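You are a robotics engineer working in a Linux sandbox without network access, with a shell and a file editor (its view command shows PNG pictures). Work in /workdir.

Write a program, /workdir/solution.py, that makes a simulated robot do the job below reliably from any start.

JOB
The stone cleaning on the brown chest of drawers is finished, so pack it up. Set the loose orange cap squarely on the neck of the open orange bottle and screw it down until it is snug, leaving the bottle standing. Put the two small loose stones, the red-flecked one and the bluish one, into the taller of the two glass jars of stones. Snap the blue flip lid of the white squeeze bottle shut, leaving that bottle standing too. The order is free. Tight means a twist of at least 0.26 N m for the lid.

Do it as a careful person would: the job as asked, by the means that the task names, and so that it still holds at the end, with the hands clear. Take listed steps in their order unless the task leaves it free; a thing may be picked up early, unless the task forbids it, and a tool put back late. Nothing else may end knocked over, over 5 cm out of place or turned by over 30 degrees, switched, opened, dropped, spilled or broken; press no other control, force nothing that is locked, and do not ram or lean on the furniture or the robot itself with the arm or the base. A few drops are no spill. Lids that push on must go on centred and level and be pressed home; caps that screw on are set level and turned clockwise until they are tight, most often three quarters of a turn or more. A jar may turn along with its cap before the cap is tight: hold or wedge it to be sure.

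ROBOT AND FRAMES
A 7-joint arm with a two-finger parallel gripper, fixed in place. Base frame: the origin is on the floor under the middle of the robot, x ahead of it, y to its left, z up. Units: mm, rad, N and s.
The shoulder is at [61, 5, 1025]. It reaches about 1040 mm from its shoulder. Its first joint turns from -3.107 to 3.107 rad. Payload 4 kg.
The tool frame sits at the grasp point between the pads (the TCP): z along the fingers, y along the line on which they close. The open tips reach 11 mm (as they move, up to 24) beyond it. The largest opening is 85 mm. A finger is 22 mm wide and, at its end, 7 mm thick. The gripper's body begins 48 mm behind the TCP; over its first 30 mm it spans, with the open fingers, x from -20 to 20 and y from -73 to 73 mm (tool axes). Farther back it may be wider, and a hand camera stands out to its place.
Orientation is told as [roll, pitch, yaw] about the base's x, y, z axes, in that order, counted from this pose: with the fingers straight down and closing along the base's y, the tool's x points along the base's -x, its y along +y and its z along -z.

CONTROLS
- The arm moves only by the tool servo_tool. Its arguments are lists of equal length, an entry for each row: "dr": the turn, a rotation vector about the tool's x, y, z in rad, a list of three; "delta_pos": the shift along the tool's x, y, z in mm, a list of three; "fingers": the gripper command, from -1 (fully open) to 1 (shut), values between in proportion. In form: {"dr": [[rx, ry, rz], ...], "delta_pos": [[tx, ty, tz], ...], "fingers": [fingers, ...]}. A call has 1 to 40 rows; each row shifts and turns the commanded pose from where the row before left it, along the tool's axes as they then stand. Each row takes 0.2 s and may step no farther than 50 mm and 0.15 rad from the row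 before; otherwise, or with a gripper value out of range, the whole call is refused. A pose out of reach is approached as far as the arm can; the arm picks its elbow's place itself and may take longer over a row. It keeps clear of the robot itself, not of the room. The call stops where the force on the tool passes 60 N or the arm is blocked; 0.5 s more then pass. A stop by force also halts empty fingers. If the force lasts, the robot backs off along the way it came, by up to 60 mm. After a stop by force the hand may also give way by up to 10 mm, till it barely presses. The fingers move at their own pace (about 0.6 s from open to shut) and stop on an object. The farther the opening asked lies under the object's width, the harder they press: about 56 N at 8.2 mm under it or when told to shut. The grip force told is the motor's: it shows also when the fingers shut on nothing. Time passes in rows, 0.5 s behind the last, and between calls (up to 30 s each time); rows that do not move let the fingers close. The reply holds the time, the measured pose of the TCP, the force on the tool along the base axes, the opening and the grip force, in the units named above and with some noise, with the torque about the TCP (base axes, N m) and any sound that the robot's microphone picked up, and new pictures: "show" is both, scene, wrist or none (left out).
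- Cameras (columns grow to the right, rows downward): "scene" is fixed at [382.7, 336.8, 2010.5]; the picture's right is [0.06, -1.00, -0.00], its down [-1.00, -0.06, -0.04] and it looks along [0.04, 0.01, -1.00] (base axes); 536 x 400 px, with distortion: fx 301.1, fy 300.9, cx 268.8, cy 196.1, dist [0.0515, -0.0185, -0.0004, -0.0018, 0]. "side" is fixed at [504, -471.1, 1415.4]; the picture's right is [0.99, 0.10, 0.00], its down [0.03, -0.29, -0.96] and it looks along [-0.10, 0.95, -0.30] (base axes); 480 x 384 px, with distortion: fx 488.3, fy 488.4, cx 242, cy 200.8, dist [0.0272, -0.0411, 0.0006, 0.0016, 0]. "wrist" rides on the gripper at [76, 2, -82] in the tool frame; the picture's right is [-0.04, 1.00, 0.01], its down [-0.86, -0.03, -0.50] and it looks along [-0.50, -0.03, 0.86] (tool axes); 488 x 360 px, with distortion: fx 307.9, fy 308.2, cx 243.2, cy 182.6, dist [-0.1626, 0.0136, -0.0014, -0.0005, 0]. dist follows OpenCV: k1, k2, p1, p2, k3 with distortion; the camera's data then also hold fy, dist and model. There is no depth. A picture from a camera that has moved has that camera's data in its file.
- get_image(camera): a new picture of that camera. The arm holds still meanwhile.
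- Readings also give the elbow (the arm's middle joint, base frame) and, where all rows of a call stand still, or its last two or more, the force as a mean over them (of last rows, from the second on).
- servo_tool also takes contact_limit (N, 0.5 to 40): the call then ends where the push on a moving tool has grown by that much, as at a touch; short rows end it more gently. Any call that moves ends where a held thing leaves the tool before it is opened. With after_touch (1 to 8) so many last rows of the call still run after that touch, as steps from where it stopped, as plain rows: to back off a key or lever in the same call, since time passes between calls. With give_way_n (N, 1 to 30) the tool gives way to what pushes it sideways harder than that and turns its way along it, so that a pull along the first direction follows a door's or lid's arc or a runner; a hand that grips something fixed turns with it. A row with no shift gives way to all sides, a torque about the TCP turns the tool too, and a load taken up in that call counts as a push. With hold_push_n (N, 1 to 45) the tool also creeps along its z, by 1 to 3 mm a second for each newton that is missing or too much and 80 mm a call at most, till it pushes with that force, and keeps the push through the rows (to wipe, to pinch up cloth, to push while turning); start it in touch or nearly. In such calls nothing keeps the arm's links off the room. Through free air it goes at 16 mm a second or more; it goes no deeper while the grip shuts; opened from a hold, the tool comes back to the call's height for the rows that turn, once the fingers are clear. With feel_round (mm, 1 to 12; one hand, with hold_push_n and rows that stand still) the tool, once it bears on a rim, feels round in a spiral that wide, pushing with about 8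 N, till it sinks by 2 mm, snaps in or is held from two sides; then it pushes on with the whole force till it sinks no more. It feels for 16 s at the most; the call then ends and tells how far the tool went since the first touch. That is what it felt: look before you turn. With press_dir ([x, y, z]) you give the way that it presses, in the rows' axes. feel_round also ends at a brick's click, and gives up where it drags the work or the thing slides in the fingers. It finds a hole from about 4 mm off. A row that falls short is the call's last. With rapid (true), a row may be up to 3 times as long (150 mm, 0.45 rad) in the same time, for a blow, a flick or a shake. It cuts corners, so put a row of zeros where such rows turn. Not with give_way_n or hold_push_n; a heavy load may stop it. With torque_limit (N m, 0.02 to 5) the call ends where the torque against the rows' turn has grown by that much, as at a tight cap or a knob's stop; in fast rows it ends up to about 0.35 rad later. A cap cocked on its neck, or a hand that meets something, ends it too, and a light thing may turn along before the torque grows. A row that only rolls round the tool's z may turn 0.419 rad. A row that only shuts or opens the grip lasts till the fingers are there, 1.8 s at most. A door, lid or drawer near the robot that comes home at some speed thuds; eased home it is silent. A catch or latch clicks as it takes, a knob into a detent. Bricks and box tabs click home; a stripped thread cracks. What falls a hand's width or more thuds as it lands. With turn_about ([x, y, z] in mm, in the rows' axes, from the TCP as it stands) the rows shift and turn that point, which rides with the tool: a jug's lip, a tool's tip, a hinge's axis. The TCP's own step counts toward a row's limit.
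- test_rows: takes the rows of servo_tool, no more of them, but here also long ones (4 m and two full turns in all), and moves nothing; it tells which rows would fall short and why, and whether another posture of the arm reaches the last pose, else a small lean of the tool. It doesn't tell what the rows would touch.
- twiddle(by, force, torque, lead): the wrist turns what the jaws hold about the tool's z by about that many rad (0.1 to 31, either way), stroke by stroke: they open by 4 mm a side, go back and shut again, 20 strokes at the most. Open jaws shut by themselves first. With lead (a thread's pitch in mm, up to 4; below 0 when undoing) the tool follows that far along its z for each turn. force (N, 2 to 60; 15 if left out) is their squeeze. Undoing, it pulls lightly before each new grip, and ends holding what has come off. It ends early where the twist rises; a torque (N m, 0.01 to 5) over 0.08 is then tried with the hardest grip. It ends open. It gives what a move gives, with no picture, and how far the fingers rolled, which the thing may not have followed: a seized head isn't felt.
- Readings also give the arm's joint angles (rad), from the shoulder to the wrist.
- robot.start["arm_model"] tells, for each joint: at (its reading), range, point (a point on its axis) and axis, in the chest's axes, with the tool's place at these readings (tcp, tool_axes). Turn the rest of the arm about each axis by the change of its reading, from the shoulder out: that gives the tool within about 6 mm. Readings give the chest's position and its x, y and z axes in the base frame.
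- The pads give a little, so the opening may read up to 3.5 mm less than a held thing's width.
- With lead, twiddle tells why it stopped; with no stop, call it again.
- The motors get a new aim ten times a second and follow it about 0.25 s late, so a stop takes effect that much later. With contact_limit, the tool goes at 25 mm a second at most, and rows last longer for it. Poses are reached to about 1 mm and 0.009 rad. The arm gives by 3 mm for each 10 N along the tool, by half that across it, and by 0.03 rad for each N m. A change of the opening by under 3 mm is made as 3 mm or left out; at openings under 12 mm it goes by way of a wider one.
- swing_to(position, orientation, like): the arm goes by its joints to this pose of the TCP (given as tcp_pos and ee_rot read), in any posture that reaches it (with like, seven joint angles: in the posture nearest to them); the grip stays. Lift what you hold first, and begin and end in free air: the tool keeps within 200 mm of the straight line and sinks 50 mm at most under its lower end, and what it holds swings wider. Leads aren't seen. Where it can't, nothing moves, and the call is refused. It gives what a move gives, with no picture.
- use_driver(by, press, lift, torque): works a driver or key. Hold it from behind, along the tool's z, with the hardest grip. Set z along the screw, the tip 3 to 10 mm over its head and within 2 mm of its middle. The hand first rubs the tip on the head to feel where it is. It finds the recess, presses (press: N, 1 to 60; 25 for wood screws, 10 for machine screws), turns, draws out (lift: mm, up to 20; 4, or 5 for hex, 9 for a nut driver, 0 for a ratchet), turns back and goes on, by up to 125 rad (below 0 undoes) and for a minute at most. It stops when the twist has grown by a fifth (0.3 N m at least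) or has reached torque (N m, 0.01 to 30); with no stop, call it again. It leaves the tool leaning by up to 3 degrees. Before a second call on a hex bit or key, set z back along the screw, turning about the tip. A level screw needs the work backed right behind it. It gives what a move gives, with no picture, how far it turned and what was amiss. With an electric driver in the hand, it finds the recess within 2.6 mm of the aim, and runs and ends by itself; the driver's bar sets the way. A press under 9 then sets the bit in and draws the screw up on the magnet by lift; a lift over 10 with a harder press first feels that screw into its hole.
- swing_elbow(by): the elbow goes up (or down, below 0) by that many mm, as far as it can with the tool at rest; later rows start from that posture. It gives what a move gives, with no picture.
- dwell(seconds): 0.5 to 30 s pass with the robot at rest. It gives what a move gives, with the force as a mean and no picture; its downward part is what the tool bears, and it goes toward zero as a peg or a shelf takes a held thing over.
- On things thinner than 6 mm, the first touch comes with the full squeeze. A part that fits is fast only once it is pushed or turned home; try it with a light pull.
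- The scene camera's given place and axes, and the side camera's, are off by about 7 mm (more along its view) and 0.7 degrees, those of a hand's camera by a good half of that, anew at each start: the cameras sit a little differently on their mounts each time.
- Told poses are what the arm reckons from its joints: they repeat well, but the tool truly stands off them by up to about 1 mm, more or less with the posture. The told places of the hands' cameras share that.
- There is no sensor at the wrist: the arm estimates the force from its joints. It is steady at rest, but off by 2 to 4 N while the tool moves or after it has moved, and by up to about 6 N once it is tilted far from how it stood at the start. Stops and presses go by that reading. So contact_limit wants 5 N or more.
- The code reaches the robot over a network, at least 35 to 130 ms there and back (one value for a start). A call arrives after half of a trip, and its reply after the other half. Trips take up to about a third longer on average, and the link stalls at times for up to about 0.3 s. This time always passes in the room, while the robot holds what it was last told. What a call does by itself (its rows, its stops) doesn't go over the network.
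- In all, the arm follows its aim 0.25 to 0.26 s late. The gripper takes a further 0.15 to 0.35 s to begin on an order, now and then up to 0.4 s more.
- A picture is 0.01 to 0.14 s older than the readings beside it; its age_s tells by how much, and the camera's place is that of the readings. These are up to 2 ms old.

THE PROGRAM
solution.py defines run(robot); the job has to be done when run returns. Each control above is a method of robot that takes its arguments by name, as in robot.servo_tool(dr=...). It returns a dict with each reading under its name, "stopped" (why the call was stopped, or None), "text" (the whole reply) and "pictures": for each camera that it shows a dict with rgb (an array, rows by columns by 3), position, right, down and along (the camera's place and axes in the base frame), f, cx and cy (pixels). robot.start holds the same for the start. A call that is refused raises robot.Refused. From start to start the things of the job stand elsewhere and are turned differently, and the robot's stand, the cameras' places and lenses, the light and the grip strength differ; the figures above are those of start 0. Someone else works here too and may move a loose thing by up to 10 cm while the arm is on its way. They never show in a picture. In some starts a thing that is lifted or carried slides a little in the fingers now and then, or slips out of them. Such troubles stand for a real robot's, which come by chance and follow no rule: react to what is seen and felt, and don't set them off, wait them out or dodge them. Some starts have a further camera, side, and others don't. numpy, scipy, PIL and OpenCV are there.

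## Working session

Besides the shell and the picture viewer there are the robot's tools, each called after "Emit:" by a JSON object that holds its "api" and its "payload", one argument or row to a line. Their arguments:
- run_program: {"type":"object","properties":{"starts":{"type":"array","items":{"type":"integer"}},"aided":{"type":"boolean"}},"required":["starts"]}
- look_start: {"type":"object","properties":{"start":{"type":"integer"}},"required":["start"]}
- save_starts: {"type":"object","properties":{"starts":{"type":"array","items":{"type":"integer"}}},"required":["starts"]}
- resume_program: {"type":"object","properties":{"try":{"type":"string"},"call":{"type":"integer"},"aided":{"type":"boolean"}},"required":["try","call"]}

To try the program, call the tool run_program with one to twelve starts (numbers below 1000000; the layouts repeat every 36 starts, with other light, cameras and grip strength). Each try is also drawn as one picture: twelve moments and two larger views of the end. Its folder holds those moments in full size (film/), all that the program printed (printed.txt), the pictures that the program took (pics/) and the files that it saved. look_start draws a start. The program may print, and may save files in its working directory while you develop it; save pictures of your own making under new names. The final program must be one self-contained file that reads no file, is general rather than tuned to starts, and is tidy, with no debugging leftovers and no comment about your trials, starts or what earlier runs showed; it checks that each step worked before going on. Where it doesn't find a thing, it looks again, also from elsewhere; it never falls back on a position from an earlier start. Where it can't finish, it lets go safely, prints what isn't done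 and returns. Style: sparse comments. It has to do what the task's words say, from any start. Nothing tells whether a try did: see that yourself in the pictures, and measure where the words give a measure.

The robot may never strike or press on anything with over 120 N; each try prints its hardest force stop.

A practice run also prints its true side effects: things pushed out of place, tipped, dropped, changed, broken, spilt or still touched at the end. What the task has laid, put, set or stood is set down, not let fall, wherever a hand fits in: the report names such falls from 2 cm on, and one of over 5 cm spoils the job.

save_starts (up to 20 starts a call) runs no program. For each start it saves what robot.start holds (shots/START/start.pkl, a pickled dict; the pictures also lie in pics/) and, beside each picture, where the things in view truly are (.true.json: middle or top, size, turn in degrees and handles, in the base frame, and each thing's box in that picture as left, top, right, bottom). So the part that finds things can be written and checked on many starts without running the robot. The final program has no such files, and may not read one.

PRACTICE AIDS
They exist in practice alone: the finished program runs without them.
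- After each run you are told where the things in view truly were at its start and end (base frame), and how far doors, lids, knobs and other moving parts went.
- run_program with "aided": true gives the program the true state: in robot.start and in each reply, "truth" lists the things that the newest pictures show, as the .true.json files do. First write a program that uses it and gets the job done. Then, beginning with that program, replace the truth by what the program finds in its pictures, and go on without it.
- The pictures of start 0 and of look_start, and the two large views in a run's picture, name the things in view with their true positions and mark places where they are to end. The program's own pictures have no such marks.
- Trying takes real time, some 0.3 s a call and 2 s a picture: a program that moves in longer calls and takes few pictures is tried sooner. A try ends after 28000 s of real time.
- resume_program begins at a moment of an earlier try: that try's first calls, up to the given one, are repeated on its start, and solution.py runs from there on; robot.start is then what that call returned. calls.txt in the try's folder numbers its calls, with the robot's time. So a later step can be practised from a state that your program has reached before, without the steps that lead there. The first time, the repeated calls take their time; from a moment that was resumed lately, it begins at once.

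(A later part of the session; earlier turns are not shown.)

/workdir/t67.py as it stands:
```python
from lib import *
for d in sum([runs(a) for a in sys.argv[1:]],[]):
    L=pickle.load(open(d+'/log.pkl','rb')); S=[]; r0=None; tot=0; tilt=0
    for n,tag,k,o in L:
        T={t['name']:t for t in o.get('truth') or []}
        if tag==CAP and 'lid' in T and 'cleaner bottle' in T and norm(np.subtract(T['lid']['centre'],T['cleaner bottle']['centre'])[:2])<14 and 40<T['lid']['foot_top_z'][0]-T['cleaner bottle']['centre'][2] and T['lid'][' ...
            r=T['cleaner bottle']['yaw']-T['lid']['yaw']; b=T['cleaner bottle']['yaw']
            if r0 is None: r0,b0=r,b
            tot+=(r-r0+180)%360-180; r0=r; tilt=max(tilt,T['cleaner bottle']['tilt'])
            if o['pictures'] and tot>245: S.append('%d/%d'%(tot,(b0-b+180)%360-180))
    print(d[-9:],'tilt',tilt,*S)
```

```bash
cd /workdir && wc -l src/* && cat src/60_job.py
```

```text
   180 src/10_geom.py
   141 src/20_arm.py
    70 src/25_top.py
    36 src/27_room.py
    70 src/30_calib.py
    48 src/35_map.py
   266 src/40_find.py
    64 src/45_scene.py
   136 src/50_move.py
   696 src/60_job.py
    22 src/e1.py
    29 src/e10.py
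    23 src/e2.py
    22 src/e3.py
    19 src/e4.py
    37 src/e5.py
    71 src/e6.py
    10 src/e7.py
    22 src/e8.py
    14 src/e9.py
    70 src/x_base.py
    67 src/x_log.py
  2113 total
# ---------------------------------------------------------------- the job

def worth(clearance):
    """What a clearance counts for in choosing a way: much while it is small."""
    return np.where(clearance > -1.5, 22 * np.tanh(clearance / 13), -np.inf)


def turned(pose, centre, angle):
    """This pose turned anticlockwise about the upright through `centre`."""
    turn = rot(UP * angle)
    return centre + turn @ (pose[0] - centre), turn @ pose[1]


def moved(poses, offset):
    return [(position + offset, axes) for position, axes in poses]


def foot_in_hand(axes, width, gap, slide=0.0):
    """Where, in the tool frame, a thing's foot lies when the tips that pinch it clear the top by `gap`."""
    up = axes[..., 2, :]
    x = np.clip(slide - 15 * up[..., 0], -7, 7)
    height = gap + x * up[..., 0] + 11 * np.abs(up[..., 0]) + (width / 2 + 10) * np.abs(up[..., 1])
    return np.stack([x, 0 * x, 0 * x + tip_reach(width)], -1) - up * np.asarray(height)[..., None]


def flap_push(lid, axes):
    """For shut fingers held so: the TCP's way that folds the flap down, and its leverage at the start."""
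    radius, out = lid[3], heading(lid[4])
    pin, hinge = np.cross(UP, out), lid[:3] + out * 1.05 * radius

    def touch(angle, spot):
        """Where the TCP stands to touch the flap's rim, or its face (None), and which way it pushes."""
        length, face = -rot(pin * angle) @ out, rot(pin * angle) @ UP
        point, push, overhang = hinge + radius * (0.4 * face + 1.85 * length), -face, 0.0
        if spot is not None:
            spoke = length * np.cos(spot) + pin * np.sin(spot)
            point, overhang = hinge + radius * (0.4 * face + 1.05 * length + spoke), 12.0
            push = unit(np.cross(axes[:, 2], np.cross(face, spoke)))
            push *= -np.sign(push @ (spoke + 0.01 * face))
        corner = np.clip(push @ axes * 4, -1, 1) * [11, 7.5, 0] + UP * (tip_reach(0) - overhang)
        return point - axes @ corner, push, push @ np.cross(point - hinge, pin)

    spot = max(np.linspace(-1.0, 1.0, 11), key=lambda s: touch(lid[5], s)[2])
    stops = [touch(angle, spot if axes[:, 2] @ rot(pin * angle) @ UP > 0.05 else None)
             for angle in np.linspace(max(lid[5], 0.35), 0.15, 12)]
    start, push, leverage = stops[0]
    return [start - 11 * push] + [stop[0] for stop in stops], leverage


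class Load(collections.namedtuple("Load", "foot pitch way opening")):
    """A thing in the hand: its foot in the tool frame, and how the hand came down to it."""

    @property
    def outline(self):
        ring = heading(around(16)) * (self.opening / 2 - 6)
        return self.foot + np.vstack([ring - UP, ring + 27 * UP]) @ self.way[0][1]


class Screwer:
    """Turns a cap that sits on its neck, with a new grip at either end of the hand's free stroke."""

    LEAD, THREAD = 0.64, 4.7  # mm for each rad; rad until it is down

    def __init__(self, arm, foot, stroke, ground):
        self.arm, self.foot, self.stroke, self.ground = arm, foot, stroke, ground
        self.axis, self.axes = arm.aim[0] + arm.aim[1] @ foot, arm.aim[1]
        self.level, self.opening = self.cap()[2], arm.width + 15
        self.used = self.total = 0.0
        self.hardest = 50.0
        self.biases = []

    def cap(self):
        return self.arm.position + self.arm.axes @ self.foot

    def wind(self, angle, shift=0.0, rate=0.14, **options):
        """Turn the hand clockwise about the cap while it shifts."""
        position, axes = self.arm.aim
        centre = position + axes @ self.foot
        parts = np.linspace(0, 1, int(abs(angle) / rate) + 2)[1:]
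        self.arm.move([turned((position + shift * part, axes), centre + shift * part, -angle * part)
                       for part in parts], **options)
        angle -= wrap(rotvec(self.arm.aim[1] @ axes.T)[2] + angle)
        self.used += angle
        return angle

    def ease(self, angle=0.0, rise=1.0):
        """Take the pressure off, and bring the cap back over the place where it was seated."""
        position, axes = self.arm.aim
        self.wind(angle, at_height(self.axis - axes @ self.foot, self.arm.position[2] + rise) - position, step=8)

    def crept(self):
        """How far the hand has slid down the cap."""
        return self.level - self.LEAD * np.clip(self.total, 0, self.THREAD) - self.cap()[2]

    def grip(self):
        self.arm.grip(0, rest=2)
        if not self.arm.holding:
            raise Trouble("the fingers lost the cap")

    def make_room(self, angle):
        """Grip anew if the stroke has no room for this turn, or the grip has slid or tilted."""
        arm = self.arm
        sound = arm.holding and -7 < self.crept() < 2 and norm(arm.aim[1][2] - self.axes[2]) < 0.05
        if not (sound and -0.01 < self.used + angle < self.stroke):
            self.ease()
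            arm.grip(self.opening)
            axes = rot(-UP * self.used) @ self.axes
            arm.move([(at_height(self.axis, self.cap()[2] + self.crept() + 3) - axes @ self.foot, axes)])
            self.wind(self.stroke * (angle < 0) - self.used)
            self.grip()

    def twist(self, angle, push):
        self.make_room(angle)
        self.arm.bear_down(push, 2)
        angle = self.wind(angle, -self.LEAD * angle * UP)
        self.total += angle
        return angle

    def turn_bottle_back(self, angle):
        """Off the chest by a hair, the bottle follows without the cap coming undone."""
        count = int(angle / (self.stroke - 0.05)) + 1
        for _ in range(count):
            self.make_room(-angle / count)
            self.ease(rise=9)
            self.wind(-angle / count, rate=0.07)
            self.arm.shift(-9 * UP, step=2)

    def side_push(self):
        """The bottle's resistance to tipping, as a level force on the cap."""
        foot = at_height(self.cap(), self.ground)
        return np.cross(self.arm.moment_about(foot), UP) * 1000 / norm(self.cap() - foot)

    def centre_push(self):
        """Give way sideways until the push goes through the middle of the bottle's foot, or it rolls on its rim."""
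        for _ in range(7):
            side = self.side_push() - np.mean(self.biases, 0)
            if norm(side) < 1.5 or not self.firm():
                break
            self.arm.shift(unit(side) * min(0.4 * norm(side), 2.5), step=3)

    def firm(self):
        return self.crept() < 3 and not self.arm.stopped

    def wrench(self):
        """One stroke with the bottle pressed hard onto the chest; the twist that it took, or None if the pads slid."""
        arm, twist = self.arm, None
        self.make_room(0.62)
        self.biases.append(self.side_push())
        arm.bear_down(self.hardest, 2.5)
        dev_twist(self, 0, 1)
        self.centre_push()
        dev_twist(self, 0, 1)
        idle = arm.moment_about(self.cap())[2]
        if self.firm():
            self.wind(0.3, rate=0.11)
        dev_twist(self, 0, 1)
        if self.firm():
            twist = arm.moment_about(self.cap())[2] - idle
            if arm.force[2] < self.hardest - 12:
                self.centre_push()
                self.wind(0.12, arm.thrust(self.hardest))
                dev_twist(self, 0, 1)
        else:
            self.hardest = max(26, 0.85 * self.hardest if arm.stopped else 0.95 * arm.force[2])
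        dev_twist(self, twist, 0)
        self.ease(0.1)
        return twist

    def release(self):
        """Keep turning clockwise while the fingers open, so that they cannot drag the cap back."""
        self.wind(0.1, rate=0.015, opening=self.opening)


class Job(Looker):
    def __init__(self, robot):
        super().__init__(robot)
        self.scene = self.hinge = None
        self.done = []
        self.doubted = {}
        self.way_out = []
        self.surveys = 0

    def survey(self, earlier=()):
        """Look the whole chest over, each time from other places."""
        self.room = Room(self.top, lambda points: ceiling(self.top, points))
        if not self.load:
            self.arm.grip(OPEN)
        views = self.overview((0, 60, -60)[self.surveys % 3])
        self.surveys += 1
        if earlier:
            self.calibrate(views)
            views += earlier
            self.top.rise_to(top_height(views, self.top))
            self.top = exact_top(views, self.top, self.arm.shoulder)
        self.scene = Scene(views, self.top, CAP in self.done)
        self.room = self.scene.room()
        dev_scene(self)

    def rising(self, pose, direction, straight, room, opening):
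        """A way up into free air that is straight at first, then leans and dodges as needed; or None."""
        arm, body = self.arm, hand_points(opening)
        way = [(pose[0] + direction * d, pose[1]) for d in np.linspace(0, straight, 4)]
        if not all(arm.reaches(*p) for p in way):
            return None
        dodges = np.random.default_rng(0).uniform(-1, 1, (400, 6)) * np.linspace(0, 1, 400)[:, None]
        shifts, turns = dodges[:, :3] * [12, 12, 0], dodges[:, 3:] * 0.13
        costs, turns = 0.2 * norm(shifts) + 25 * norm(turns), Rotation.from_rotvec(turns).as_matrix()
        while way[-1][0][2] < 1.35 * self.top.z + 40:
            positions, axes = way[-1][0] + shifts + UP * 20, turns @ way[-1][1]
            smooth = np.abs(arm.posture(positions, axes) - arm.posture(*way[-1])).max(1) < 0.6
            good = np.flatnonzero(arm.reaches(positions, axes) & smooth)
            if not len(good):
                return None
            best = good[np.argmin(costs[good])]
            if room.clearance([(positions[best], axes[best])], body) < 22:
                best = good[np.argmax(2 * worth(room.gaps(positions[good], axes[good], body)) - costs[good])]
            way.append((positions[best], axes[best]))
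        return way

    def withdraw(self):
        """Back up the way that the hand came down."""
        self.way_out = [pose for pose in self.way_out if pose[0][2] > self.arm.position[2] + 3]
        if not self.arm.move(self.way_out, step=20):
            raise Trouble("on its way up the hand " + (self.arm.stopped or "fell short"))
        self.way_out = []

    def approach(self, poses):
        if not self.arm.move(poses, step=20, contact_limit=9):
            raise Trouble("the hand " + (self.arm.stopped or "fell short"))

    def carry_to(self, way):
        """Bring the load to the upper end of this way."""
        self.travel(way[-1], step=25)
        self.way_out = way
        self.check_load()

    def check_load(self):
        if not self.arm.holding:
            raise Trouble("it slipped out of the fingers")

    def doubt(self, name, place):
        """A thing seems to have moved: look anew, unless a new look has just put it in the same place."""
        earlier, self.doubted[name] = self.doubted.get(name), place.copy()
        if earlier is None or not near(place, earlier, 4):
            raise Trouble(f"the {name} is no longer where it was seen")

    def let_go(self, opening):
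        self.arm.grip(opening, rest=3)
        self.arm.aim, self.load = self.arm.pose, None

    # ------------------------------------------------------------ picking up

    def plan_pick(self, room, place, width, opening, grasps, costs):
        """The best way down to a thing, and its clearance; grasps are rows of yaw, pitch, roll, slide and gap."""
        arm, body = self.arm, hand_points(opening)
        axes = tool_axes(*grasps[:, :3].T)
        feet = foot_in_hand(axes, width, grasps[:, 4], grasps[:, 3])
        positions = at_height(place, self.top.z) - np.einsum("nij,nj->ni", axes, feet)
        costs = costs + 0.3 * np.abs(arm.posture(positions, axes)[:, 6]) + 2 * ~arm.reaches(positions, axes, 0.15)
        costs *= (opening - width) / 18  # the narrower grasp is for where room counts most
        good = np.flatnonzero(arm.reaches(positions, axes, 0.02))
        hopes = worth(room.gaps(positions[good], axes[good], body)) - costs[good]
        best, load, clearance = -np.inf, None, -np.inf
        for hope, i in sorted(zip(hopes, good), reverse=True)[:40]:
            for direction in (UP, -axes[i][:, 2]):
                way = hope > best + 0.5 and self.rising((positions[i], axes[i]), direction, 36, room, opening)
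                free = room.clearance(way, body) if way else -np.inf
                if worth(free) - costs[i] > best:
                    best, load, clearance = worth(free) - costs[i], Load(feet[i], grasps[i, 1], way, opening), free
        print("# plan", opening, load and load.pitch, clearance)
        return load, clearance

    def look_at(self, name):
        """Two close pictures of a small thing, and its rough place."""
        if name not in self.scene.small:
            raise Trouble("it was not found")
        place = self.scene.small[name]
        views = self.tour([(place + self.top.along * side + UP * 0.5 * self.top.z, place, 0) for side in (-70, 40)])
        self.scene.views += views
        return views, place

    def pick(self, name, place, width, grasps, costs, locate):
        """Take a thing up; `locate` tells its exact place from a last picture."""
        arm, scene = self.arm, self.scene
        dev_err(name, place)
        for spare, give, need in ((18, 0, 9), (9, 0, 1.5), (9, 1, 1.5), (9, 2, 1.5), (9, 3, -1.5)):
            load, clearance = self.plan_pick(scene.room(name, give), place, width, width + spare, grasps, costs)
            if clearance > need:
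                break
        else:
            raise Trouble("the hand has no room at it")
        print("# give", give)
        arm.grip(load.opening)
        self.travel(load.way[-1])
        way = self.way_out = load.way
        self.approach(way[:2:-1])
        try:
            offset = locate([self.snap()], place) - place
        except Trouble:
            offset = None
        print("# offset", offset)
        if offset is None or norm(offset) > 5:
            self.doubt(name, place)
            offset = 0.0
        dev_err(name, place + offset)
        arm.aim = arm.pose
        way[:4] = moved(way[:4], offset)
        if not arm.move(way[2::-1], step=6, contact_limit=7) and norm(arm.position - way[0][0]) > 5:
            raise Trouble("the hand did not get down to it")
        arm.grip(width + 5)
        if name != CAP:  # a stone is safe only with the tips right down on the top
            arm.shift(-7 * UP, step=1.5, contact_limit=5)
            print("# touch", arm.position[2] - way[0][0][2], bool(arm.stopped))
        arm.grip(0, rest=2)
        print("# width", arm.width)
        if not 0.5 * width < arm.width < width + 8:
            arm.grip(load.opening)
< truncated lines 341-401 >
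...lf.top.z), grasps, costs, locate)

    def pack_stone(self, name):
        arm = self.arm
        if len(self.scene.jars) < 2:
            raise Trouble("the two jars were not found")
        self.pick_stone(name)
        jar = self.scene.jars[0]
        way = self.plan_drop(jar, self.load.foot)
        self.carry_to(way)
        if not shows_stack(self.snap(), jar):
            self.doubt(JAR, jar)
        self.approach(way[:0:-1])
        arm.move(moved(way[:1], 14 * way[0][1][:, 2]), step=2, contact_limit=5)
        print("# rim", arm.position[2] - way[0][0][2], arm.width)
        if not arm.stopped or arm.holding and arm.position[2] > way[0][0][2] + 20:
            raise Trouble("the hand did not feel the jar's rim at the expected depth")
        arm.shift(-2.5 * arm.axes[:, 2])
        self.let_go(arm.width + 6)
        self.withdraw()
        arm.grip(0)
        if arm.holding:
            raise Trouble("it stayed between the fingers")
        dev_jar(self, name)

    # ------------------------------------------------------------ the cap

    def plan_turns(self, room, mouth, pitch, foot):
        """The pose that seats the cap at the start of the longest free clockwise stroke, and that stroke."""
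        arm, body, yaws = self.arm, hand_points(60), -around(48)
        poses = [(mouth[:3] - 2 * UP - tool_axes(yaw, pitch) @ foot, tool_axes(yaw, pitch)) for yaw in yaws]
        good = [arm.reaches(*pose, 0.03) and arm.reaches(pose[0] + UP * 36, pose[1])
                and room.clearance([pose], body) >= 12 for pose in poses]
        runs = [(good[i:] + good[:i] + [False]).index(False) for i in range(48)]
        return poses[np.argmax(runs)], (max(runs) - 1) * 2 * np.pi / 48

    def pick_cap(self, room, mouth):
        """Take the cap with a lean of the tool that also lets it turn on the bottle."""
        width, height = 2 * mouth[3] + 6.5, 1.45 * mouth[3]
        strokes = {pitch: self.plan_turns(room, mouth, pitch, foot_in_hand(tool_axes(0, pitch), width, 6))[1]
                   for pitch in np.arange(-12, 17) * 0.05}
        grasps = combinations(around(144), [pitch for pitch in strokes if strokes[pitch] > 0.7], [0], [0], [6])
        if not len(grasps):
            raise Trouble("the hand has no room at the bottle")

        def locate(pictures, place):
            guess = [*place[:2], self.top.z + height - 1, width / 2]
            ring, score = fit_ring(pictures, more_orange, guess, [9, 9, 0, 2], depth=height - 2)
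            print("# cap", ring - guess, score)
            if score < 0.45:
                raise Trouble("it is not where it was seen")
            if pictures is not views and near(ring, place, 5):
                ring, _ = fit_ring(views + 2 * pictures, more_orange, guess, [5, 5, 6, 2], depth=height - 2)
            return at_height(ring, self.top.z)

        views, place = self.look_at(CAP)
        costs = np.array([22 * abs(pitch) + 4 / strokes[pitch] for pitch in grasps[:, 1]])
        self.pick(CAP, locate(views, place), width, grasps, costs, locate)

    def sees_mouth(self, mouth):
        """From just above, look past the held cap whether the mouth is at this place."""
        arm, hover = self.arm, self.arm.aim
        rim = mouth[:3] + heading(around(20)) * mouth[3]
        for aside in (0, 20, 40, 60):
            self.approach(moved([hover], -aside * unit(hover[1][:, 0] * [1, 1, 0])))
            view = self.snap()
            if view.sees(rim).mean() > 0.7:
                break
        ring, score = fit_ring([view], hollow, mouth, [8, 8, 0, 0])
        print("# mouth close", aside, (ring - mouth)[:2], score)
        arm.aim = arm.pose
        self.approach([hover])
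        return score > 0.35 and norm(ring - mouth) < 3.5

    def seat_cap(self, mouth, axes):
        """Dab the cap down ever farther from the aim until it goes over the neck; tell how it has slid in the hand."""
        arm, on_rim = self.arm, [(mouth[:3] + 15 * UP - axes @ self.load.foot, axes)]

        def dab(offset):
            arm.move(moved(on_rim, at_height(offset, 7)), step=5, contact_limit=9)
            arm.move(moved(on_rim, at_height(offset, -40)), step=2, contact_limit=6)
            self.check_load()
            if not arm.stopped:
                raise Trouble("the cap missed the neck")
            return max(on_rim[0][0][2] - arm.position[2], 0)

        rim = dab(6 * axes[:, 1])  # off the middle it lands on the rim, lower if it has slid along the fingers
        print("# first", rim)
        for i in range(50):
            slid = axes[:, 2] / axes[2, 2] * rim * (rim > 2)
            arm.shift((4 + rim) * UP)
            arm.settle()
            depth = dab(rot(UP * bearing(axes[:, 0])) @ (heading(2.4 * i) * np.sqrt(i) * [0.58, 0.44, 0]) - slid)
            if depth > rim + 11:
                print("# seat", i, rim, depth)
                return slid
            rim = depth
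        raise Trouble("the cap did not go over the neck")

    def bottle_yaw(self, screwer, level, yaws):
        """Look how the bottle is turned; a hand that leans far has to let go and draw back, or the cap hides it."""
        arm, load, steps = self.arm, self.load, np.arange(-9, 10, 1.5)
        if load.pitch < 0.42:
            slips = np.outer(steps[3:-3], heading(bearing(arm.axes[:, 0])))
            return fit_bottle([self.snap()], self.top, at_height(screwer.cap(), level), yaws, slips)[0]
        screwer.ease()
        screwer.release()
        self.load, low = None, arm.aim
        arm.shift(-80 * low[1][:, 2])
        yaw, shift = fit_bottle([self.snap()], self.top, at_height(screwer.axis, level), yaws,
                                combinations(steps, steps, [0]))
        screwer.axis += shift
        self.approach(moved([low], shift))
        screwer.grip()
        self.load = load
        return yaw

    def tighten(self, screwer, mouth, yaw):
        """Run the cap down until the bottle turns along, then wrench it; the twist reached, or None."""
        def bottle_turn(guess):
            dev_lag(guess)
            return yaw - self.bottle_yaw(screwer, mouth[2], yaw - guess + np.arange(-0.7, 0.7, 0.02))

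        turn, twists = 0.0, []
        while turn < (0.26 if screwer.total > screwer.THREAD else 0.5):
            if screwer.total > 2 * screwer.THREAD or screwer.twist(0.3, 10) < 0.05:
                return None
            turn = bottle_turn(turn)
        screwer.total -= turn
        for _ in range(18):
            if turn > -0.2:
                screwer.turn_bottle_back(turn + 0.4)
                turn = bottle_turn(-0.4)
            before, twist = turn, screwer.wrench()
            turn = bottle_turn(before + 0.2)
            if twist is not None and turn > before + 0.25:
                twists.append(twist)
            elif twist is not None:
                twists.clear()
                screwer.total += 0.4 - (turn - before)
            if len(twists) >= 3 and max(twists[1:]) > 1.4 * TIGHT or len(twists) >= 7:
                break
        self.scene.mouth[:2], self.scene.yaw = screwer.cap()[:2], yaw - turn
        print("# lags", *LAGS, round(np.degrees(turn)), screwer.total)
        return max(twists) if twists and screwer.total > 0.6 * screwer.THREAD else None

    def screw_cap(self):
        arm, top = self.arm, self.top
        if self.scene.mouth is None:
            raise Trouble("the orange bottle was not found")
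        views = self.circle(self.scene.mouth[:3], 200)
        self.calibrate(views)
        mouth, score = fit_ring(views, hollow, self.scene.mouth, [5, 5, 12, 2])
        print("# mouth", score); dev_err(BOTTLE, mouth)
        if score < 0.45:
            raise Trouble("the bottle's open mouth was not found")
        yaw, _ = fit_bottle(views, top, mouth, np.arange(-0.2, 3.4, 0.02))
        room = self.scene.room(BOTTLE)
        self.pick_cap(room, mouth)
        load = self.load._replace(opening=round(arm.width) + 15)
        seated, stroke = self.plan_turns(room, mouth, load.pitch, load.foot)
        way = self.rising(seated, UP, 36, room, load.opening)
        if stroke < 0.65 or not way:
            raise Trouble("the hand has no room at the bottle")
        self.carry_to(way)
        self.approach(way[:2:-1])
        if not self.sees_mouth(mouth):
            self.doubt(BOTTLE, mouth)
        slid = self.seat_cap(mouth, seated[1])
        arm.grip(load.opening)  # it settles squarely on the neck
        arm.shift(slid)
        arm.grip(0, rest=2)
        self.load = load
        self.check_load()
        dev_bottle(self)
        screwer = Screwer(arm, load.foot, stroke, top.z)
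        twist = self.tighten(screwer, mouth, yaw)
        for _ in range(0 if twist else int(min(screwer.total, screwer.THREAD) / 0.3) + 3):
            screwer.twist(-0.3, 25)
        low = arm.pose
        self.way_out = self.rising(low, UP, 36, room, load.opening) or moved([low], 36 * UP)
        if not twist:
            place = np.r_[screwer.cap()[:2], mouth[2:]]
            screwer.ease(rise=32)
            if self.sees_mouth(place):
                raise Trouble("the cap did not take the thread")
            arm.move([low], step=3)
        screwer.release()
        self.let_go(load.opening)
        self.withdraw()
        dev_bottle(self)
        if not twist or twist < TIGHT:
            raise Trouble("the cap is on, but may not be tight")

    # ------------------------------------------------------------ the flip lid

    def plan_flap(self, lid):
        arm, room, body = self.arm, self.scene.room(LID), hand_points(0)
        plans = []
        for lean, side, yaw in itertools.product(np.arange(0, 1.25, 0.15), around(16), around(12)):
            axes = rot(heading(side) * lean) @ tool_axes(yaw + lid[4])
            if (lean == 0 and side) or not arm.reaches(lid[:3] + UP * 15 - 24 * axes[:, 2], axes):
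                continue
            places, leverage = flap_push(lid, axes)
            if arm.reaches(np.array(places), axes, 0.02).all():
                merit = min(leverage, 18) - 10 * lean - abs(arm.posture(places[0], axes)[6]) - abs(np.sin(2 * yaw))
                plans.append((merit, [(place, axes) for place in places]))
        for need in (14, 5):
            for _, path in sorted(plans, key=lambda plan: -plan[0]):
                if room.clearance(path, body) >= need:
                    ways = [self.rising(pose, -pose[1][:, 2], 40, room, 0) for pose in (path[0], path[-1])]
                    if all(ways) and room.clearance(ways[0] + ways[1], body) >= need:
                        print("# flap", path[0][1][2, 2], need)
                        return path, *ways
        raise Trouble("the hand has no room at the flip lid")

    def measure_lid(self):
        if self.scene.lid is None:
            raise Trouble("the blue lid was not found")
        views = self.circle(self.scene.lid, 230)
        guesses = np.array([[*place, 19, 0, 1.4] for place in self.scene.lid + 5 * UP + 26 * heading(around(5))])
        lid, _ = fit_lid(views, guesses, [20, 20, 16, 3, np.pi, 1.3])
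        lid, score = fit_lid(views, lid[None], [5, 5, 14, 2, 0.3, 0.3])
        if lid[5] < 0.6 and self.hinge is not None:  # a flap that is down hides which side its hinge is on
            lid[4] = self.hinge
        print("# lid", lid, score)
        if score < 0.45:
            raise Trouble("the blue lid is not where it was seen")
        return lid

    def shut_lid(self):
        arm, lid = self.arm, self.measure_lid()
        path, way_in, way_out = self.plan_flap(lid)
        self.travel(way_in[-1])
        seen, score = fit_lid([self.snap()], lid[None], [10, 10, 0, 0, 0, 0])
        print("# lid close", (seen - lid)[:2], score)
        if score < 0.2 or norm(seen - lid) > 5:
            self.doubt(LID, lid)
        arm.grip(0)
        self.way_out = way_in
        self.approach(way_in[::-1])
        self.hinge, arm.heard = lid[4], ""
        arm.move(path, step=3, contact_limit=9)
        if norm(arm.position - path[-1][0]) > 8:
            raise Trouble("the flap did not fold down")
        self.way_out = way_out
        arm.shift(-16 * UP, step=1.5, contact_limit=6)
        rest = arm.pose
        if "click" not in arm.heard:
            arm.bear_down(52, 8)
        print("# press", arm.position - rest[0], arm.aim[0] - rest[0], arm.force, arm.heard)
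        if "click" not in arm.heard and 24 < arm.force[2] < 48:
            arm.shift(arm.thrust(52))
            print("# thrust", arm.position - rest[0], arm.force, arm.heard, arm.stopped)
        arm.move([rest], step=8)
        self.withdraw()
        dev_lid(self)
        if "click" not in arm.heard:
            raise Trouble("the lid did not click")

    # ------------------------------------------------------------ the whole job

    def recover(self):
        """After a trouble, bring the hand into free air and set down what it holds."""
        arm = self.arm
        for _ in range(4):
            try:
                arm.settle()
                if not arm.holding:
                    self.load = None
                if not self.way_out and self.room.clearance([arm.pose], hand_points(round(arm.width))) < 20:
                    self.way_out = self.rising(arm.pose, UP, 5, self.room, round(arm.width)) or []
                self.withdraw()
                if self.load:
                    self.survey()
                    self.put_down()
                return
            except (Trouble, self.robot.Refused) as trouble:
                print("while backing off:", trouble)
        if self.load:
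            above = arm.aim
            arm.shift((self.top.z - arm.position[2]) * UP, step=5, contact_limit=5)
            self.let_go(self.load.opening)
            arm.move([above], contact_limit=9)
        raise Trouble("the hand does not get free")

    def attempt(self, name, step):
        """Try a step a few times, looking anew after each failure; the hand ends empty."""
        for _ in range(3):
            try:
                if self.scene is None:
                    self.survey()
                self.arm.grip(OPEN)
                step()
                self.done.append(name)
                return
            except (Trouble, self.robot.Refused) as trouble:
                print(f"{name}: {trouble}")
                self.recover()
                self.scene = None

    def work(self):
        self.survey(self.get_ready())
        steps = {CAP: self.screw_cap, RED_STONE: lambda: self.pack_stone(RED_STONE),
                 BLUE_STONE: lambda: self.pack_stone(BLUE_STONE), LID: self.shut_lid}
        for name in 2 * list(steps):
            TAG[0] = name
            if name not in self.done:
                self.attempt(name, steps[name])


def run(robot):
    job = Job(robot)
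    try:
        job.work()
    except (Trouble, robot.Refused) as trouble:
        print("gave up:", trouble)
    for name in (CAP, RED_STONE, BLUE_STONE, LID):
        print(f"{name}: {'done' if name in job.done else 'NOT done'}")
```

```bash
cd /workdir && cat final.sh && sh final.sh && python3 unused.py; wc -l solution.py; awk 'length>120' solution.py | head; grep -n "dev_\|TAG\|LAGS\|truth\|open(\|pickle\|print(" solution.py; python3 -c "import solution"; python3 t67.py 035
```

```text
cd /workdir; cat src/[0-9]*.py | grep -vE '^\s*(print\("#|dev_\w+\(|TAG\[0\])' > solution.py
undefined set()
1667 solution.py
1628:                print("while backing off:", trouble)
1647:                print(f"{name}: {trouble}")
1665:        print("gave up:", trouble)
1667:        print(f"{name}: {'done' if name in job.done else 'NOT done'}")
_start163 tilt 1 256/0 270/4 270/21 270/-23 270/-3 270/-22 269/1 270/-22 270/0 270/1
_start180 tilt 1 246/12 247/28 247/-25 265/-21 270/-2 271/-23 270/0 270/-23 270/0 270/1
_start182 tilt 1 252/5 255/19 256/-21 270/-13 270/9 270/-22 269/0 270/-22 270/-1 269/0
_start183 tilt 2 257/0 270/4 270/21 270/-21 270/-4 270/-21 270/2 270/-24 270/-2 270/-24 270/-2 270/-2
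_start184 tilt 1 246/17 259/21 260/-23 271/-7 271/-23 270/7 271/-24 270/5 270/-22 271/6 270/7
_start185 tilt 1 256/0 270/3 270/21 270/-22 270/0 270/-24 270/-3 270/-23 270/-1 270/0
_start187 tilt 1 253/4 268/7 270/21 270/-23 270/0 271/-22 271/0 270/-27 270/-4 270/-3
_start190 tilt 1 256/2 270/5 270/22 270/-22 270/1 270/-23 270/-1 270/-23 270/-1 270/0
_start192 tilt 1 258/0 270/5 271/21 271/-23 271/0 272/-18 272/5 272/-19 271/4 272/4
_start198 tilt 2 257/1 270/5 271/21 270/-22 270/7 270/-23 270/6 270/-24 270/0 270/-20 270/9 270/-19 270/11 271/-18 271/5 270/-23 270/1 270/25 271/-20 270/9 270/-21 270/9 270/41 270/-22 270/7 270/-23 271/7 270/8
```

```bash
cd /workdir && sed -n 1,520p solution.py
```

```text
"""Cap the orange bottle, put the two loose stones into the tall jar and snap the flip lid shut."""
import collections
import functools
import itertools

import cv2
import numpy as np
from scipy import ndimage, optimize
from scipy.spatial.transform import Rotation

UP = np.array([0.0, 0.0, 1.0])
DOWN = np.diag([-1.0, 1.0, -1.0])
OPEN = 85.0
MAST = np.array([-68.0, 177.0])  # the post on the robot's own base
TIGHT = 0.26  # N m
JAR_HEIGHTS = 4.13, 3.45  # of the tall and the short jar, in radii
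RED_STONE, BLUE_STONE, CAP = "red-flecked stone", "bluish stone", "orange cap"
JAR, BOTTLE, LID = "tall jar", "orange bottle", "flip lid"


class Trouble(Exception):
    """A step did not work; it may be tried again."""


# ---------------------------------------------------------------- geometry

def norm(v):
    return np.linalg.norm(v, axis=-1)


def unit(v):
    v = np.asarray(v, float)
    return v / np.maximum(norm(v), 1e-9)[..., None]


def rot(vector):
    return cv2.Rodrigues(np.asarray(vector, float))[0]


def rotvec(matrix):
    return Rotation.from_matrix(matrix).as_rotvec()


def wrap(angle):
    return (angle + np.pi) % (2 * np.pi) - np.pi


def heading(angle):
    return np.stack([np.cos(angle), np.sin(angle), np.zeros_like(angle)], -1)


def bearing(v):
    return np.arctan2(v[..., 1], v[..., 0])


def around(count):
    return np.arange(count) * 2 * np.pi / count


def combinations(*ranges):
    return np.stack(np.meshgrid(*ranges), -1).reshape(-1, len(ranges))


def near(points, place, radius):
    return norm(points[..., :2] - place[:2]) < radius


def at_height(point, z):
    return np.array([point[0], point[1], z], float)


def tool_axes(yaw, pitch=0.0, roll=0.0):
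    """Fingers down, the hand camera towards `yaw`; a positive pitch swings the tips that way."""
    angles = np.stack(np.broadcast_arrays(yaw + np.pi, pitch + np.pi, roll), -1)
    return Rotation.from_euler("ZYX", angles).as_matrix()


def tip_reach(width):
    """How far the finger tips lie beyond the TCP at this opening."""
    return np.sqrt(57.5 ** 2 - (width / 2 - 5.7) ** 2) - 33.2


def finger_boxes(width):
    tip, y = tip_reach(width), width / 2
    boxes = [((-11, 11), (y, y + 7.5), (tip - 38, tip)),
             ((-19.5, 19.5), (y, y + 16), (tip - 58, tip - 38)),
             ((-14, 14), (y, y + 31), (tip - 70, tip - 50)),
             ((-19.5, 19.5), (0.3 * y, y + 14), (-75, tip - 56)),
             ((-14, 14), (y, 52 + 0.5 * y), (-70, tip - 72)),
             ((-14, 14), (0, 62 + 0.25 * y), (-95, tip - 88))]
    return boxes + [(xs, (-ys[1], -ys[0]), zs) for xs, ys, zs in boxes]


def box_points(box, step):
    axes = [np.linspace(lo, hi, int(np.ceil((hi - lo) / step)) + 1) for lo, hi in box]
    grid = np.stack(np.meshgrid(*axes, indexing="ij"), -1)
    shell = np.ones(grid.shape[:3], bool)
    shell[1:-1, 1:-1, 1:-1] = False
    return grid[shell]


@functools.cache
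def hand_points(width):
    """Points on the surface of the fingers, the hand's fittings and the wrist, in the tool frame."""
    fittings = [((62, 103), (-21, 21), (-112, -70)), ((40, 62), (-15, 15), (-122, -95)),
                ((-57, -38), (-21, 21), (-120, -76)), ((40, 82), (-46, 46), (-162, -133))]
    tube = [heading(around(14)) * (39 if z > -250 else 48) + UP * z for z in range(-85, -370, -25)]
    return np.vstack([box_points(b, 22) for b in finger_boxes(width) + fittings] + tube)


class View:
    """A picture with its camera; the columns of `axes` are right, down and along."""

    def __init__(self, picture):
        self.rgb = np.ascontiguousarray(picture["rgb"], np.uint8)
        self.told_eye = np.array(picture["position"], float)
        self.told_axes = Rotation.from_matrix(
            np.column_stack([picture["right"], picture["down"], picture["along"]])).as_matrix()
        self.eye, self.axes = self.told_eye, self.told_axes
        self.focal = np.array([picture["f"], picture.get("fy", picture["f"])], float)
        self.centre = np.array([picture["cx"], picture["cy"]], float)
        self.dist = np.array(picture.get("dist", np.zeros(5)), float)
        self.size = np.array(self.rgb.shape[1::-1])
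        self.usable = np.ones(self.rgb.shape[:2], bool)

    def correct(self, mount):
        self.eye = self.told_eye + self.told_axes @ mount[:3]
        self.axes = self.told_axes @ rot(mount[3:])

    def distort(self, x, y):
        k1, k2, p1, p2, k3 = self.dist
        r2 = np.minimum(x * x + y * y, 3.0)
        gain = 1 + r2 * (k1 + r2 * (k2 + r2 * k3))
        return (x * gain + 2 * p1 * x * y + p2 * (r2 + 2 * x * x),
                y * gain + 2 * p2 * x * y + p1 * (r2 + 2 * y * y))

    def project(self, points):
        local = (np.asarray(points) - self.eye) @ self.axes
        depth = np.maximum(local[..., 2], 1e-3)
        x, y = local[..., 0] / depth, local[..., 1] / depth
        pixels = np.stack(self.distort(x, y), -1) * self.focal + self.centre
        return np.where((x * x + y * y < 1.9)[..., None], pixels, -1e3)

    def rays(self, pixels):
        """Directions of these pixels in the camera's own axes."""
        seen = (np.asarray(pixels, float) - self.centre) / self.focal
        flat = seen.copy()
        for _ in range(25):
            flat = np.clip(flat + seen - np.stack(self.distort(flat[..., 0], flat[..., 1]), -1), -2, 2)
        return unit(np.concatenate([flat, np.ones_like(flat[..., :1])], -1))

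    def on_level(self, pixels, z):
        rays = self.rays(pixels) @ self.axes.T
        return self.eye + rays * ((z - self.eye[2]) / np.minimum(rays[..., 2:], -1e-3))

    def sample(self, image, points):
        """The image's values where these points show; 0 outside of it."""
        pixels = self.project(points).astype(np.float32)
        grid = pixels.reshape(-1, pixels.shape[-2] if pixels.ndim > 1 else 1, 2)
        values = cv2.remap(np.asarray(image, np.float32), grid, None, cv2.INTER_LINEAR)
        return values.reshape(pixels.shape[:-1] + image.shape[2:])

    def sees(self, points):
        return self.sample(self.usable, points) > 0.99

    def cover(self, points):
        """Mask of the convex outline of these points."""
        mask = np.zeros(self.rgb.shape[:2], np.uint8)
        pixels = self.project(points)
        pixels = pixels[pixels[:, 0] > -999]
        if len(pixels):
            cv2.fillConvexPoly(mask, cv2.convexHull(np.round(pixels).astype(np.int32)), 1)
        return mask > 0

    def mask_fingers(self, position, axes, width):
        for box in finger_boxes(width):
            grown = [(lo - 5, hi + 5) for lo, hi in box]
            self.usable &= ~self.cover(position + box_points(grown, 10) @ axes.T)


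# ---------------------------------------------------------------- the arm

class Arm:
    """Readings, the commanded pose, and a simple elbow-up model of the joints."""

    LOWEST = np.array([-2.2, 0.05, -1, 0.3, -2.0, 0.3, -3.0])
    HIGHEST = np.array([1.5, 2.0, 1, 2.47, 2.0, 1.97, 3.0])

    def __init__(self, robot):
        self.robot = robot
        model = robot.start["arm_model"]
        points = np.array(model["point"])
        self.shoulder = at_height(points[0], points[1][2]) + robot.start["chest position"]
        self.upper, self.fore = norm(points[3] - points[1]), norm(points[5] - points[3])
        self.hand = norm(np.array(model["tcp"]) - points[5])
        self.heard = ""
        self.read(robot.start)
        self.aim = self.pose
        self.opening = min(self.width, OPEN)
        camera = View(robot.start["pictures"]["wrist"])
        self.camera_at = (camera.eye - self.position) @ self.axes
        self.camera_axes = self.axes.T @ camera.axes

    def read(self, reply):
        self.reply = reply
        self.position = np.array(reply["tcp_pos"], float)
        self.axes = Rotation.from_euler("xyz", reply["ee_rot"]).as_matrix() @ DOWN
        self.pose = self.position, self.axes
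        self.force = np.array(reply.get("mean force", reply["ft_force"]), float)
        self.moment = np.array(reply["moment"], float)
        self.width = float(reply["grip_width"])
        self.holding = self.width > 8 and reply["gripper_force"] > 5
        self.joints = np.array(reply["joint angles"], float)
        self.stopped = reply["stopped"]
        self.fell_short = "out of reach" in reply["text"]
        self.heard += str(reply.get("heard") or "")

    def moment_about(self, point):
        return self.moment + np.cross(self.position - point, self.force) / 1000

    def posture(self, position, axes):
        """The joint angles for one pose or many."""
        wrist = position - self.hand * axes[..., 2] - self.shoulder
        a, b = self.upper, self.fore
        span = np.clip(norm(wrist), a - b + 1, a + b - 0.01)
        elbow = np.pi - np.arccos((a * a + b * b - span * span) / (2 * a * b))
        lift = np.arccos(unit(wrist)[..., 2]) - np.arccos((a * a + span * span - b * b) / (2 * a * span))
        out, slope = heading(bearing(wrist)), np.asarray(lift + elbow)[..., None]
        fore, side = out * np.sin(slope) + UP * np.cos(slope), np.cross(UP, out)
        m = np.stack([np.cross(side, fore), side, fore], -2) @ axes
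        return np.stack([bearing(wrist), lift, 0 * lift, elbow, -np.arctan2(m[..., 1, 2], m[..., 0, 2]),
                         np.arccos(np.clip(m[..., 2, 2], -1, 1)), np.arctan2(m[..., 2, 1], m[..., 2, 0])], -1)

    def pose_of(self, q):
        upper = rot(UP * q[0]) @ rot([0, q[1], 0])
        fore = upper @ rot([0, q[3], 0])
        axes = fore @ rot(-UP * q[4]) @ rot([0, q[5], 0]) @ rot(UP * (np.pi - q[6]))
        return self.shoulder + self.upper * upper[:, 2] + self.fore * fore[:, 2] + self.hand * axes[:, 2], axes

    def reaches(self, position, axes, spare=0.0):
        q = self.posture(position, axes)
        return np.all((q > self.LOWEST + spare) & (q < self.HIGHEST - spare), -1)

    def eased(self, position, axes):
        """This pose, with the tool leant just as far as it takes to reach it; or None."""
        leans = np.outer(np.arange(0, 1.2, 0.03), [1, -1]).reshape(-1, 1)
        leant = Rotation.from_rotvec(leans * unit(np.cross(position - self.shoulder, UP))).as_matrix() @ axes
        good = np.flatnonzero(self.reaches(position, leant))
        return (position, leant[good[0]]) if len(good) else None

    def move(self, poses, step=40.0, turn=0.14, opening=None, rest=0, **options):
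        """Go through these poses in straight legs; tell whether the last one was reached."""
        if opening is not None:
            self.opening = float(np.clip(opening, 0, OPEN))
        shifts, turns = [], []
        position, axes = self.aim
        for target, target_axes in poses:
            swing = rotvec(axes.T @ target_axes)
            count = int(np.ceil(max(norm(target - position) / step, norm(swing) / turn, 1e-6)))
            for i in range(count):
                shifts.append(((target - position) @ axes @ rot(swing * i / count) / count).tolist())
                turns.append((swing / count).tolist())
            position, axes = target, target_axes
        shifts += [[0.0] * 3] * rest
        turns += [[0.0] * 3] * rest
        for i in range(0, len(shifts), 40):
            fingers = [1 - 2 * self.opening / OPEN] * len(shifts[i:i + 40])
            self.read(self.robot.servo_tool(dr=turns[i:i + 40], delta_pos=shifts[i:i + 40],
                                            fingers=fingers, **options))
            if self.stopped or self.fell_short:
                self.aim = self.pose
                return False
        self.aim = position, axes
        return True

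    def shift(self, offset, **options):
        return self.move([(self.aim[0] + offset, self.aim[1])], **options)

    def grip(self, opening, rest=1):
        self.move([], opening=opening, rest=rest)

    def settle(self):
        """In free air: take the measured pose as the commanded one."""
        self.move([], rest=1)
        self.aim = self.pose

    def bear_down(self, force, sink=np.inf):
        """From a touch, push down with this force without drifting aside.

        It ends early at a click, where the hand has sunk by `sink`, or where the arm would count as blocked."""
        start, self.heard = self.position + 24 * self.axes[:, 2], ""
        for _ in range(24):
            lack = min(force - self.force[2], 2 * (31 + self.aim[0][2] - self.position[2]))
            drift = self.position + 24 * self.axes[:, 2] - start
            if abs(lack) < 2 or drift[2] < -sink:
                break
            if not self.shift(-at_height(drift, np.clip(0.45 * lack, -9, 4)), step=3) or "click" in self.heard:
                break

    def thrust(self, force):
        """The shift that raises the present push to this force; a stretched arm gives too much to keep it up."""
        return (self.aim[0] - self.position) * (force / max(self.force[2], force / 2.1) - 1)

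    def swing(self, position, axes):
        """Go by the joints into the elbow-up posture; tell whether the arm found a way."""
        try:
            self.read(self.robot.swing_to(position=position.tolist(), like=self.posture(position, axes).tolist(),
                                          orientation=Rotation.from_matrix(axes @ DOWN).as_euler("xyz").tolist()))
        except self.robot.Refused:
            return False
        self.aim = self.pose if self.stopped else (position, axes)
        return not self.stopped

    def camera_poses(self, eyes, target, yaws, nod):
        """The tool's poses that have the camera at `eyes` see `target` by `nod` above the picture's middle."""
        along = unit(target - eyes)
        right = unit(np.cross(along, heading(yaws)))
        axes = np.stack([right, np.cross(along, right), along], -1) @ rot([-nod, 0, 0]) @ self.camera_axes.T
        return eyes - axes @ self.camera_at, axes


# ---------------------------------------------------------------- the chest's top

def disc(radius):
    return cv2.getStructuringElement(cv2.MORPH_ELLIPSE, (2 * radius + 1,) * 2)


def morph(mask, operation, radius):
    return cv2.morphologyEx(mask.astype(np.uint8), operation, disc(radius)) > 0


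def largest(mask, weights=None, share=1.0):
    """The biggest patch of a mask, and any others that have this share of its size."""
    labels, count = ndimage.label(mask)
    if not count:
        return mask
    sizes = ndimage.sum(mask if weights is None else weights, labels, range(1, count + 1))
    return np.isin(labels, 1 + np.flatnonzero(sizes >= share * sizes.max()))


def log_colour(rgb, blur=0.7):
    """Per pixel: redness log(R/G), blueness log(B/G) and log brightness."""
    r, g, b = np.log(cv2.GaussianBlur(rgb.astype(np.float32), (0, 0), blur) + 6).transpose(2, 0, 1)
    return np.dstack([r - g, b - g, (r + g) / 2])


class Top:
    """The chest's top: a level rectangle whose second axis points to the wall behind it."""

    def __init__(self, points, z, shoulder):
        (x, y), size, angle = cv2.minAreaRect(points[:, :2].astype(np.float32))
        self.z = z
        self.centre = np.array([x, y, z])
        back = heading(np.radians(angle) + (np.pi / 2 if size[0] > size[1] else 0))
        self.back = back if back @ (self.centre - shoulder) > 0 else -back
        self.along = np.cross(self.back, UP)
        self.axes = np.column_stack([self.along, self.back, UP])
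        self.half = np.array([max(size), min(size)]) / 2

    def rise_to(self, z):
        self.z = self.centre[2] = z

    def point(self, local):
        return self.centre + np.asarray(local, float) @ self.axes.T

    def local(self, points):
        return (points - self.centre) @ self.axes

    def grid(self, step, margin=0.0):
        x, y = (np.arange(-half, half, s) for half, s in zip(self.half + margin, np.broadcast_to(step, 2)))
        return self.point(np.stack(np.meshgrid(x, y, [0.0], indexing="ij"), -1)[:, :, 0])

    def holds(self, points, margin=0.0):
        return np.all(np.abs(self.local(points)[..., :2]) < self.half - margin, -1)


def rough_top(scene, shoulder):
    """The big brown patch in the overhead picture, put at a common furniture height."""
    rows, columns = np.indices(scene.rgb.shape[:2])
    central = np.exp(-((columns - scene.centre[0]) ** 2 + (rows - scene.centre[1]) ** 2) / (2 * 130.0 ** 2))
    colour = log_colour(scene.rgb, 1.5)
    warmth = 3 * colour[..., 0] - colour[..., 1]
    wood = morph(warmth > 0.5 * np.percentile(warmth[central > 0.7], 80), cv2.MORPH_OPEN, 2)
    wood = ndimage.binary_fill_holes(morph(wood, cv2.MORPH_CLOSE, 3))
    wood = largest(morph(wood, cv2.MORPH_OPEN, 8), central, 0.25)
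    if wood.sum() < 3000:
        raise Trouble("the chest of drawers is not in view")
    z = 800.0
    return Top(scene.on_level(np.argwhere(wood)[::5, ::-1], z), z, shoulder)


class Room:
    """Distances to the robot's mast, to the two walls of the chest's corner and to whatever stands on it."""

    CELL = 4.0

    def __init__(self, top, heights):
        """`heights` gives, for points of the top, how high above them things reach."""
        self.top = top
        self.low = np.array([-top.half[0] - 220, -top.half[1] - 220, -30.0])
        high = np.array([top.half[0] + 40, top.half[1] + 40, 500.0])
        x, y, z = (np.arange(lo, hi, self.CELL) for lo, hi in zip(self.low, high))
        local = np.stack(np.meshgrid(x, y, [0.0], indexing="ij"), -1)[:, :, 0]
        grid = top.point(local)
        level = heights(grid)
        level = np.where(level > 0, level, -25.0)
        level[np.any(local[..., :2] > top.half + 10, -1) | near(grid, MAST, 40)] = np.inf
        self.distance = (ndimage.distance_transform_edt(z > level[..., None]).astype(np.float32) - 0.5) * self.CELL

    def gaps(self, positions, axes, body):
        """The body's least distance from anything, for each of these poses."""
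        turns = self.top.axes.T @ axes / self.CELL
        starts = (self.top.local(positions) - self.low) / self.CELL
        parts = ((turns[i:i + 500] @ body.T + starts[i:i + 500, :, None]).swapaxes(0, 1)
                 for i in range(0, max(len(starts), 1), 500))
        return np.concatenate([ndimage.map_coordinates(self.distance, cells, order=1, mode="nearest").min(1)
                               for cells in parts])

    def clearance(self, poses, body):
        return self.gaps(*map(np.array, zip(*poses)), body).min()


def ceiling(top, points):
    """How high anything on the chest may reach: the picture at the wall is taller than the rest."""
    return np.where(top.local(points)[..., 1] > top.half[1] - 110, 0.41, 0.35) * top.z * top.holds(points, -30)


# ---------------------------------------------------------------- the hand camera's true place

class Calibration:
    """Finds how the hand camera really sits, from features that its pictures share."""

    SPREAD = np.array([3.5, 3.5, 6.0, 0.006, 0.006, 0.006])

    def __init__(self):
        self.mount = np.zeros(6)
        self.views, self.features, self.pairs = [], [], []
        self.sift = cv2.SIFT_create(900, contrastThreshold=0.012, edgeThreshold=8, enable_precise_upscale=True)

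    def add(self, view):
        grey = cv2.cvtColor(view.rgb, cv2.COLOR_RGB2GRAY)
        keys, codes = self.sift.detectAndCompute(grey, morph(view.usable, cv2.MORPH_ERODE, 4).astype(np.uint8))
        if len(keys) < 10:
            return
        rays = view.rays([key.pt for key in keys])
        for other, (other_rays, other_codes) in zip(self.views, self.features):
            if norm(other.eye - view.eye) < 25:
                continue
            matches = np.array([(a.queryIdx, a.trainIdx) for a, b in cv2.BFMatcher().knnMatch(codes, other_codes, 2)
                                if a.distance < 0.8 * b.distance], int).reshape(-1, 2)
            a, b = rays[matches[:, 0]], other_rays[matches[:, 1]]
            good = np.abs(self.misses(view, other, a, b)) < 9
            if good.sum() >= 6:
                self.pairs.append((view, other, a[good], b[good]))
        self.views.append(view)
        self.features.append((rays, codes))

    @staticmethod
    def misses(first, second, a, b):
        """By about how many pixels matched rays pass each other."""
        base = unit(second.eye - first.eye)
        a, b = np.cross(a @ first.axes.T, base), np.cross(b @ second.axes.T, base)
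        return first.focal[0] * (np.cross(a, b) @ base) / np.sqrt(norm(a) ** 2 + norm(b) ** 2 + 1e-6)

    def solve(self):
        def residuals(scaled):
            for view in self.views:
                view.correct(scaled * self.SPREAD)
            parts = [(self.misses(*pair), min(1, 40 / len(pair[2]))) for pair in self.pairs]
            return np.concatenate([np.sign(e) * np.sqrt(w * np.log1p((e / soft) ** 2)) for e, w in parts] + [scaled])

        scaled = self.mount / self.SPREAD
        for soft in (2.0, 0.5):
            scaled = optimize.least_squares(residuals, scaled, ftol=1e-5, max_nfev=25).x
        self.mount = scaled * self.SPREAD
        for view in self.views:
            view.correct(self.mount)


def top_height(views, top):
    """The level at which the wood grain of all pictures falls into one."""
    grains = []
    for view in views:
        colour = log_colour(view.rgb, 0.8)
        grain = colour[..., 2] - cv2.GaussianBlur(colour[..., 2], (0, 0), 3)
        grain /= np.sqrt(cv2.GaussianBlur(grain ** 2, (0, 0), 5)) + 0.005
        grains.append(grain * (view.usable & (colour[..., 0] > 0.12)))
    grid = top.grid((9.0, 2.5))

    def agreement(z):
        stack = np.array([view.sample(grain, grid + UP * (z - top.z)) for view, grain in zip(views, grains)])
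        return np.sum(stack.sum(0) ** 2) - np.sum(stack ** 2)

    z = max(top.z + np.arange(-150, 150, 4.0), key=agreement)
    return max(z + np.arange(-4, 4, 0.25), key=agreement)


# ---------------------------------------------------------------- what stands on the chest

def classify(view, top):
    """Sort a picture's pixels by how their colour differs from the wood's."""
    colour = log_colour(view.rgb)
    grid = top.grid(6.0, -20)
    samples = view.sample(colour, grid)[view.sees(grid)]
    samples = samples[(samples[:, 0] > 0.15) & (samples[:, 1] < 0.03) & (samples[:, 1] > -0.55)]
    view.tint = colour - np.median(samples if len(samples) > 50 else colour.reshape(-1, 3), 0)
    red, blue, light = cv2.GaussianBlur(view.tint, (0, 0), 0.7).transpose(2, 0, 1)
    view.pale = 0.82 * blue - 0.57 * red
    pink = 0.57 * blue + 0.82 * red
    view.pink = np.where(view.rgb[..., 0] > 240, np.maximum(pink, 0), pink)
    odd = (view.pale < -0.13) | (view.pale > 0.21) | (np.abs(view.pink) > 0.06)
    wood = (~odd & view.usable).astype(np.float32)
    lighter, bluer = (c - cv2.blur(c * wood, (81, 81)) / (cv2.blur(wood, (81, 81)) + 1e-3) for c in (light, blue))
    odd |= lighter > 0.3
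    view.bare = ~morph(morph(odd, cv2.MORPH_OPEN, 1), cv2.MORPH_CLOSE, 2) & view.usable
    view.orange = 0.5 * np.clip(light, 0, 0.5) - blue > 0.33
    view.warm = odd & (view.pale < 0.05) & (blue < 0.1)
    view.stony = (~view.bare | (bluer > 0.08)) & (view.tint[..., 1] > 0)
    view.blue = blue > 0.55
    view.grey = (view.pale > 0.24) & (np.abs(pink + 0.08) < 0.17) & ~view.blue
```

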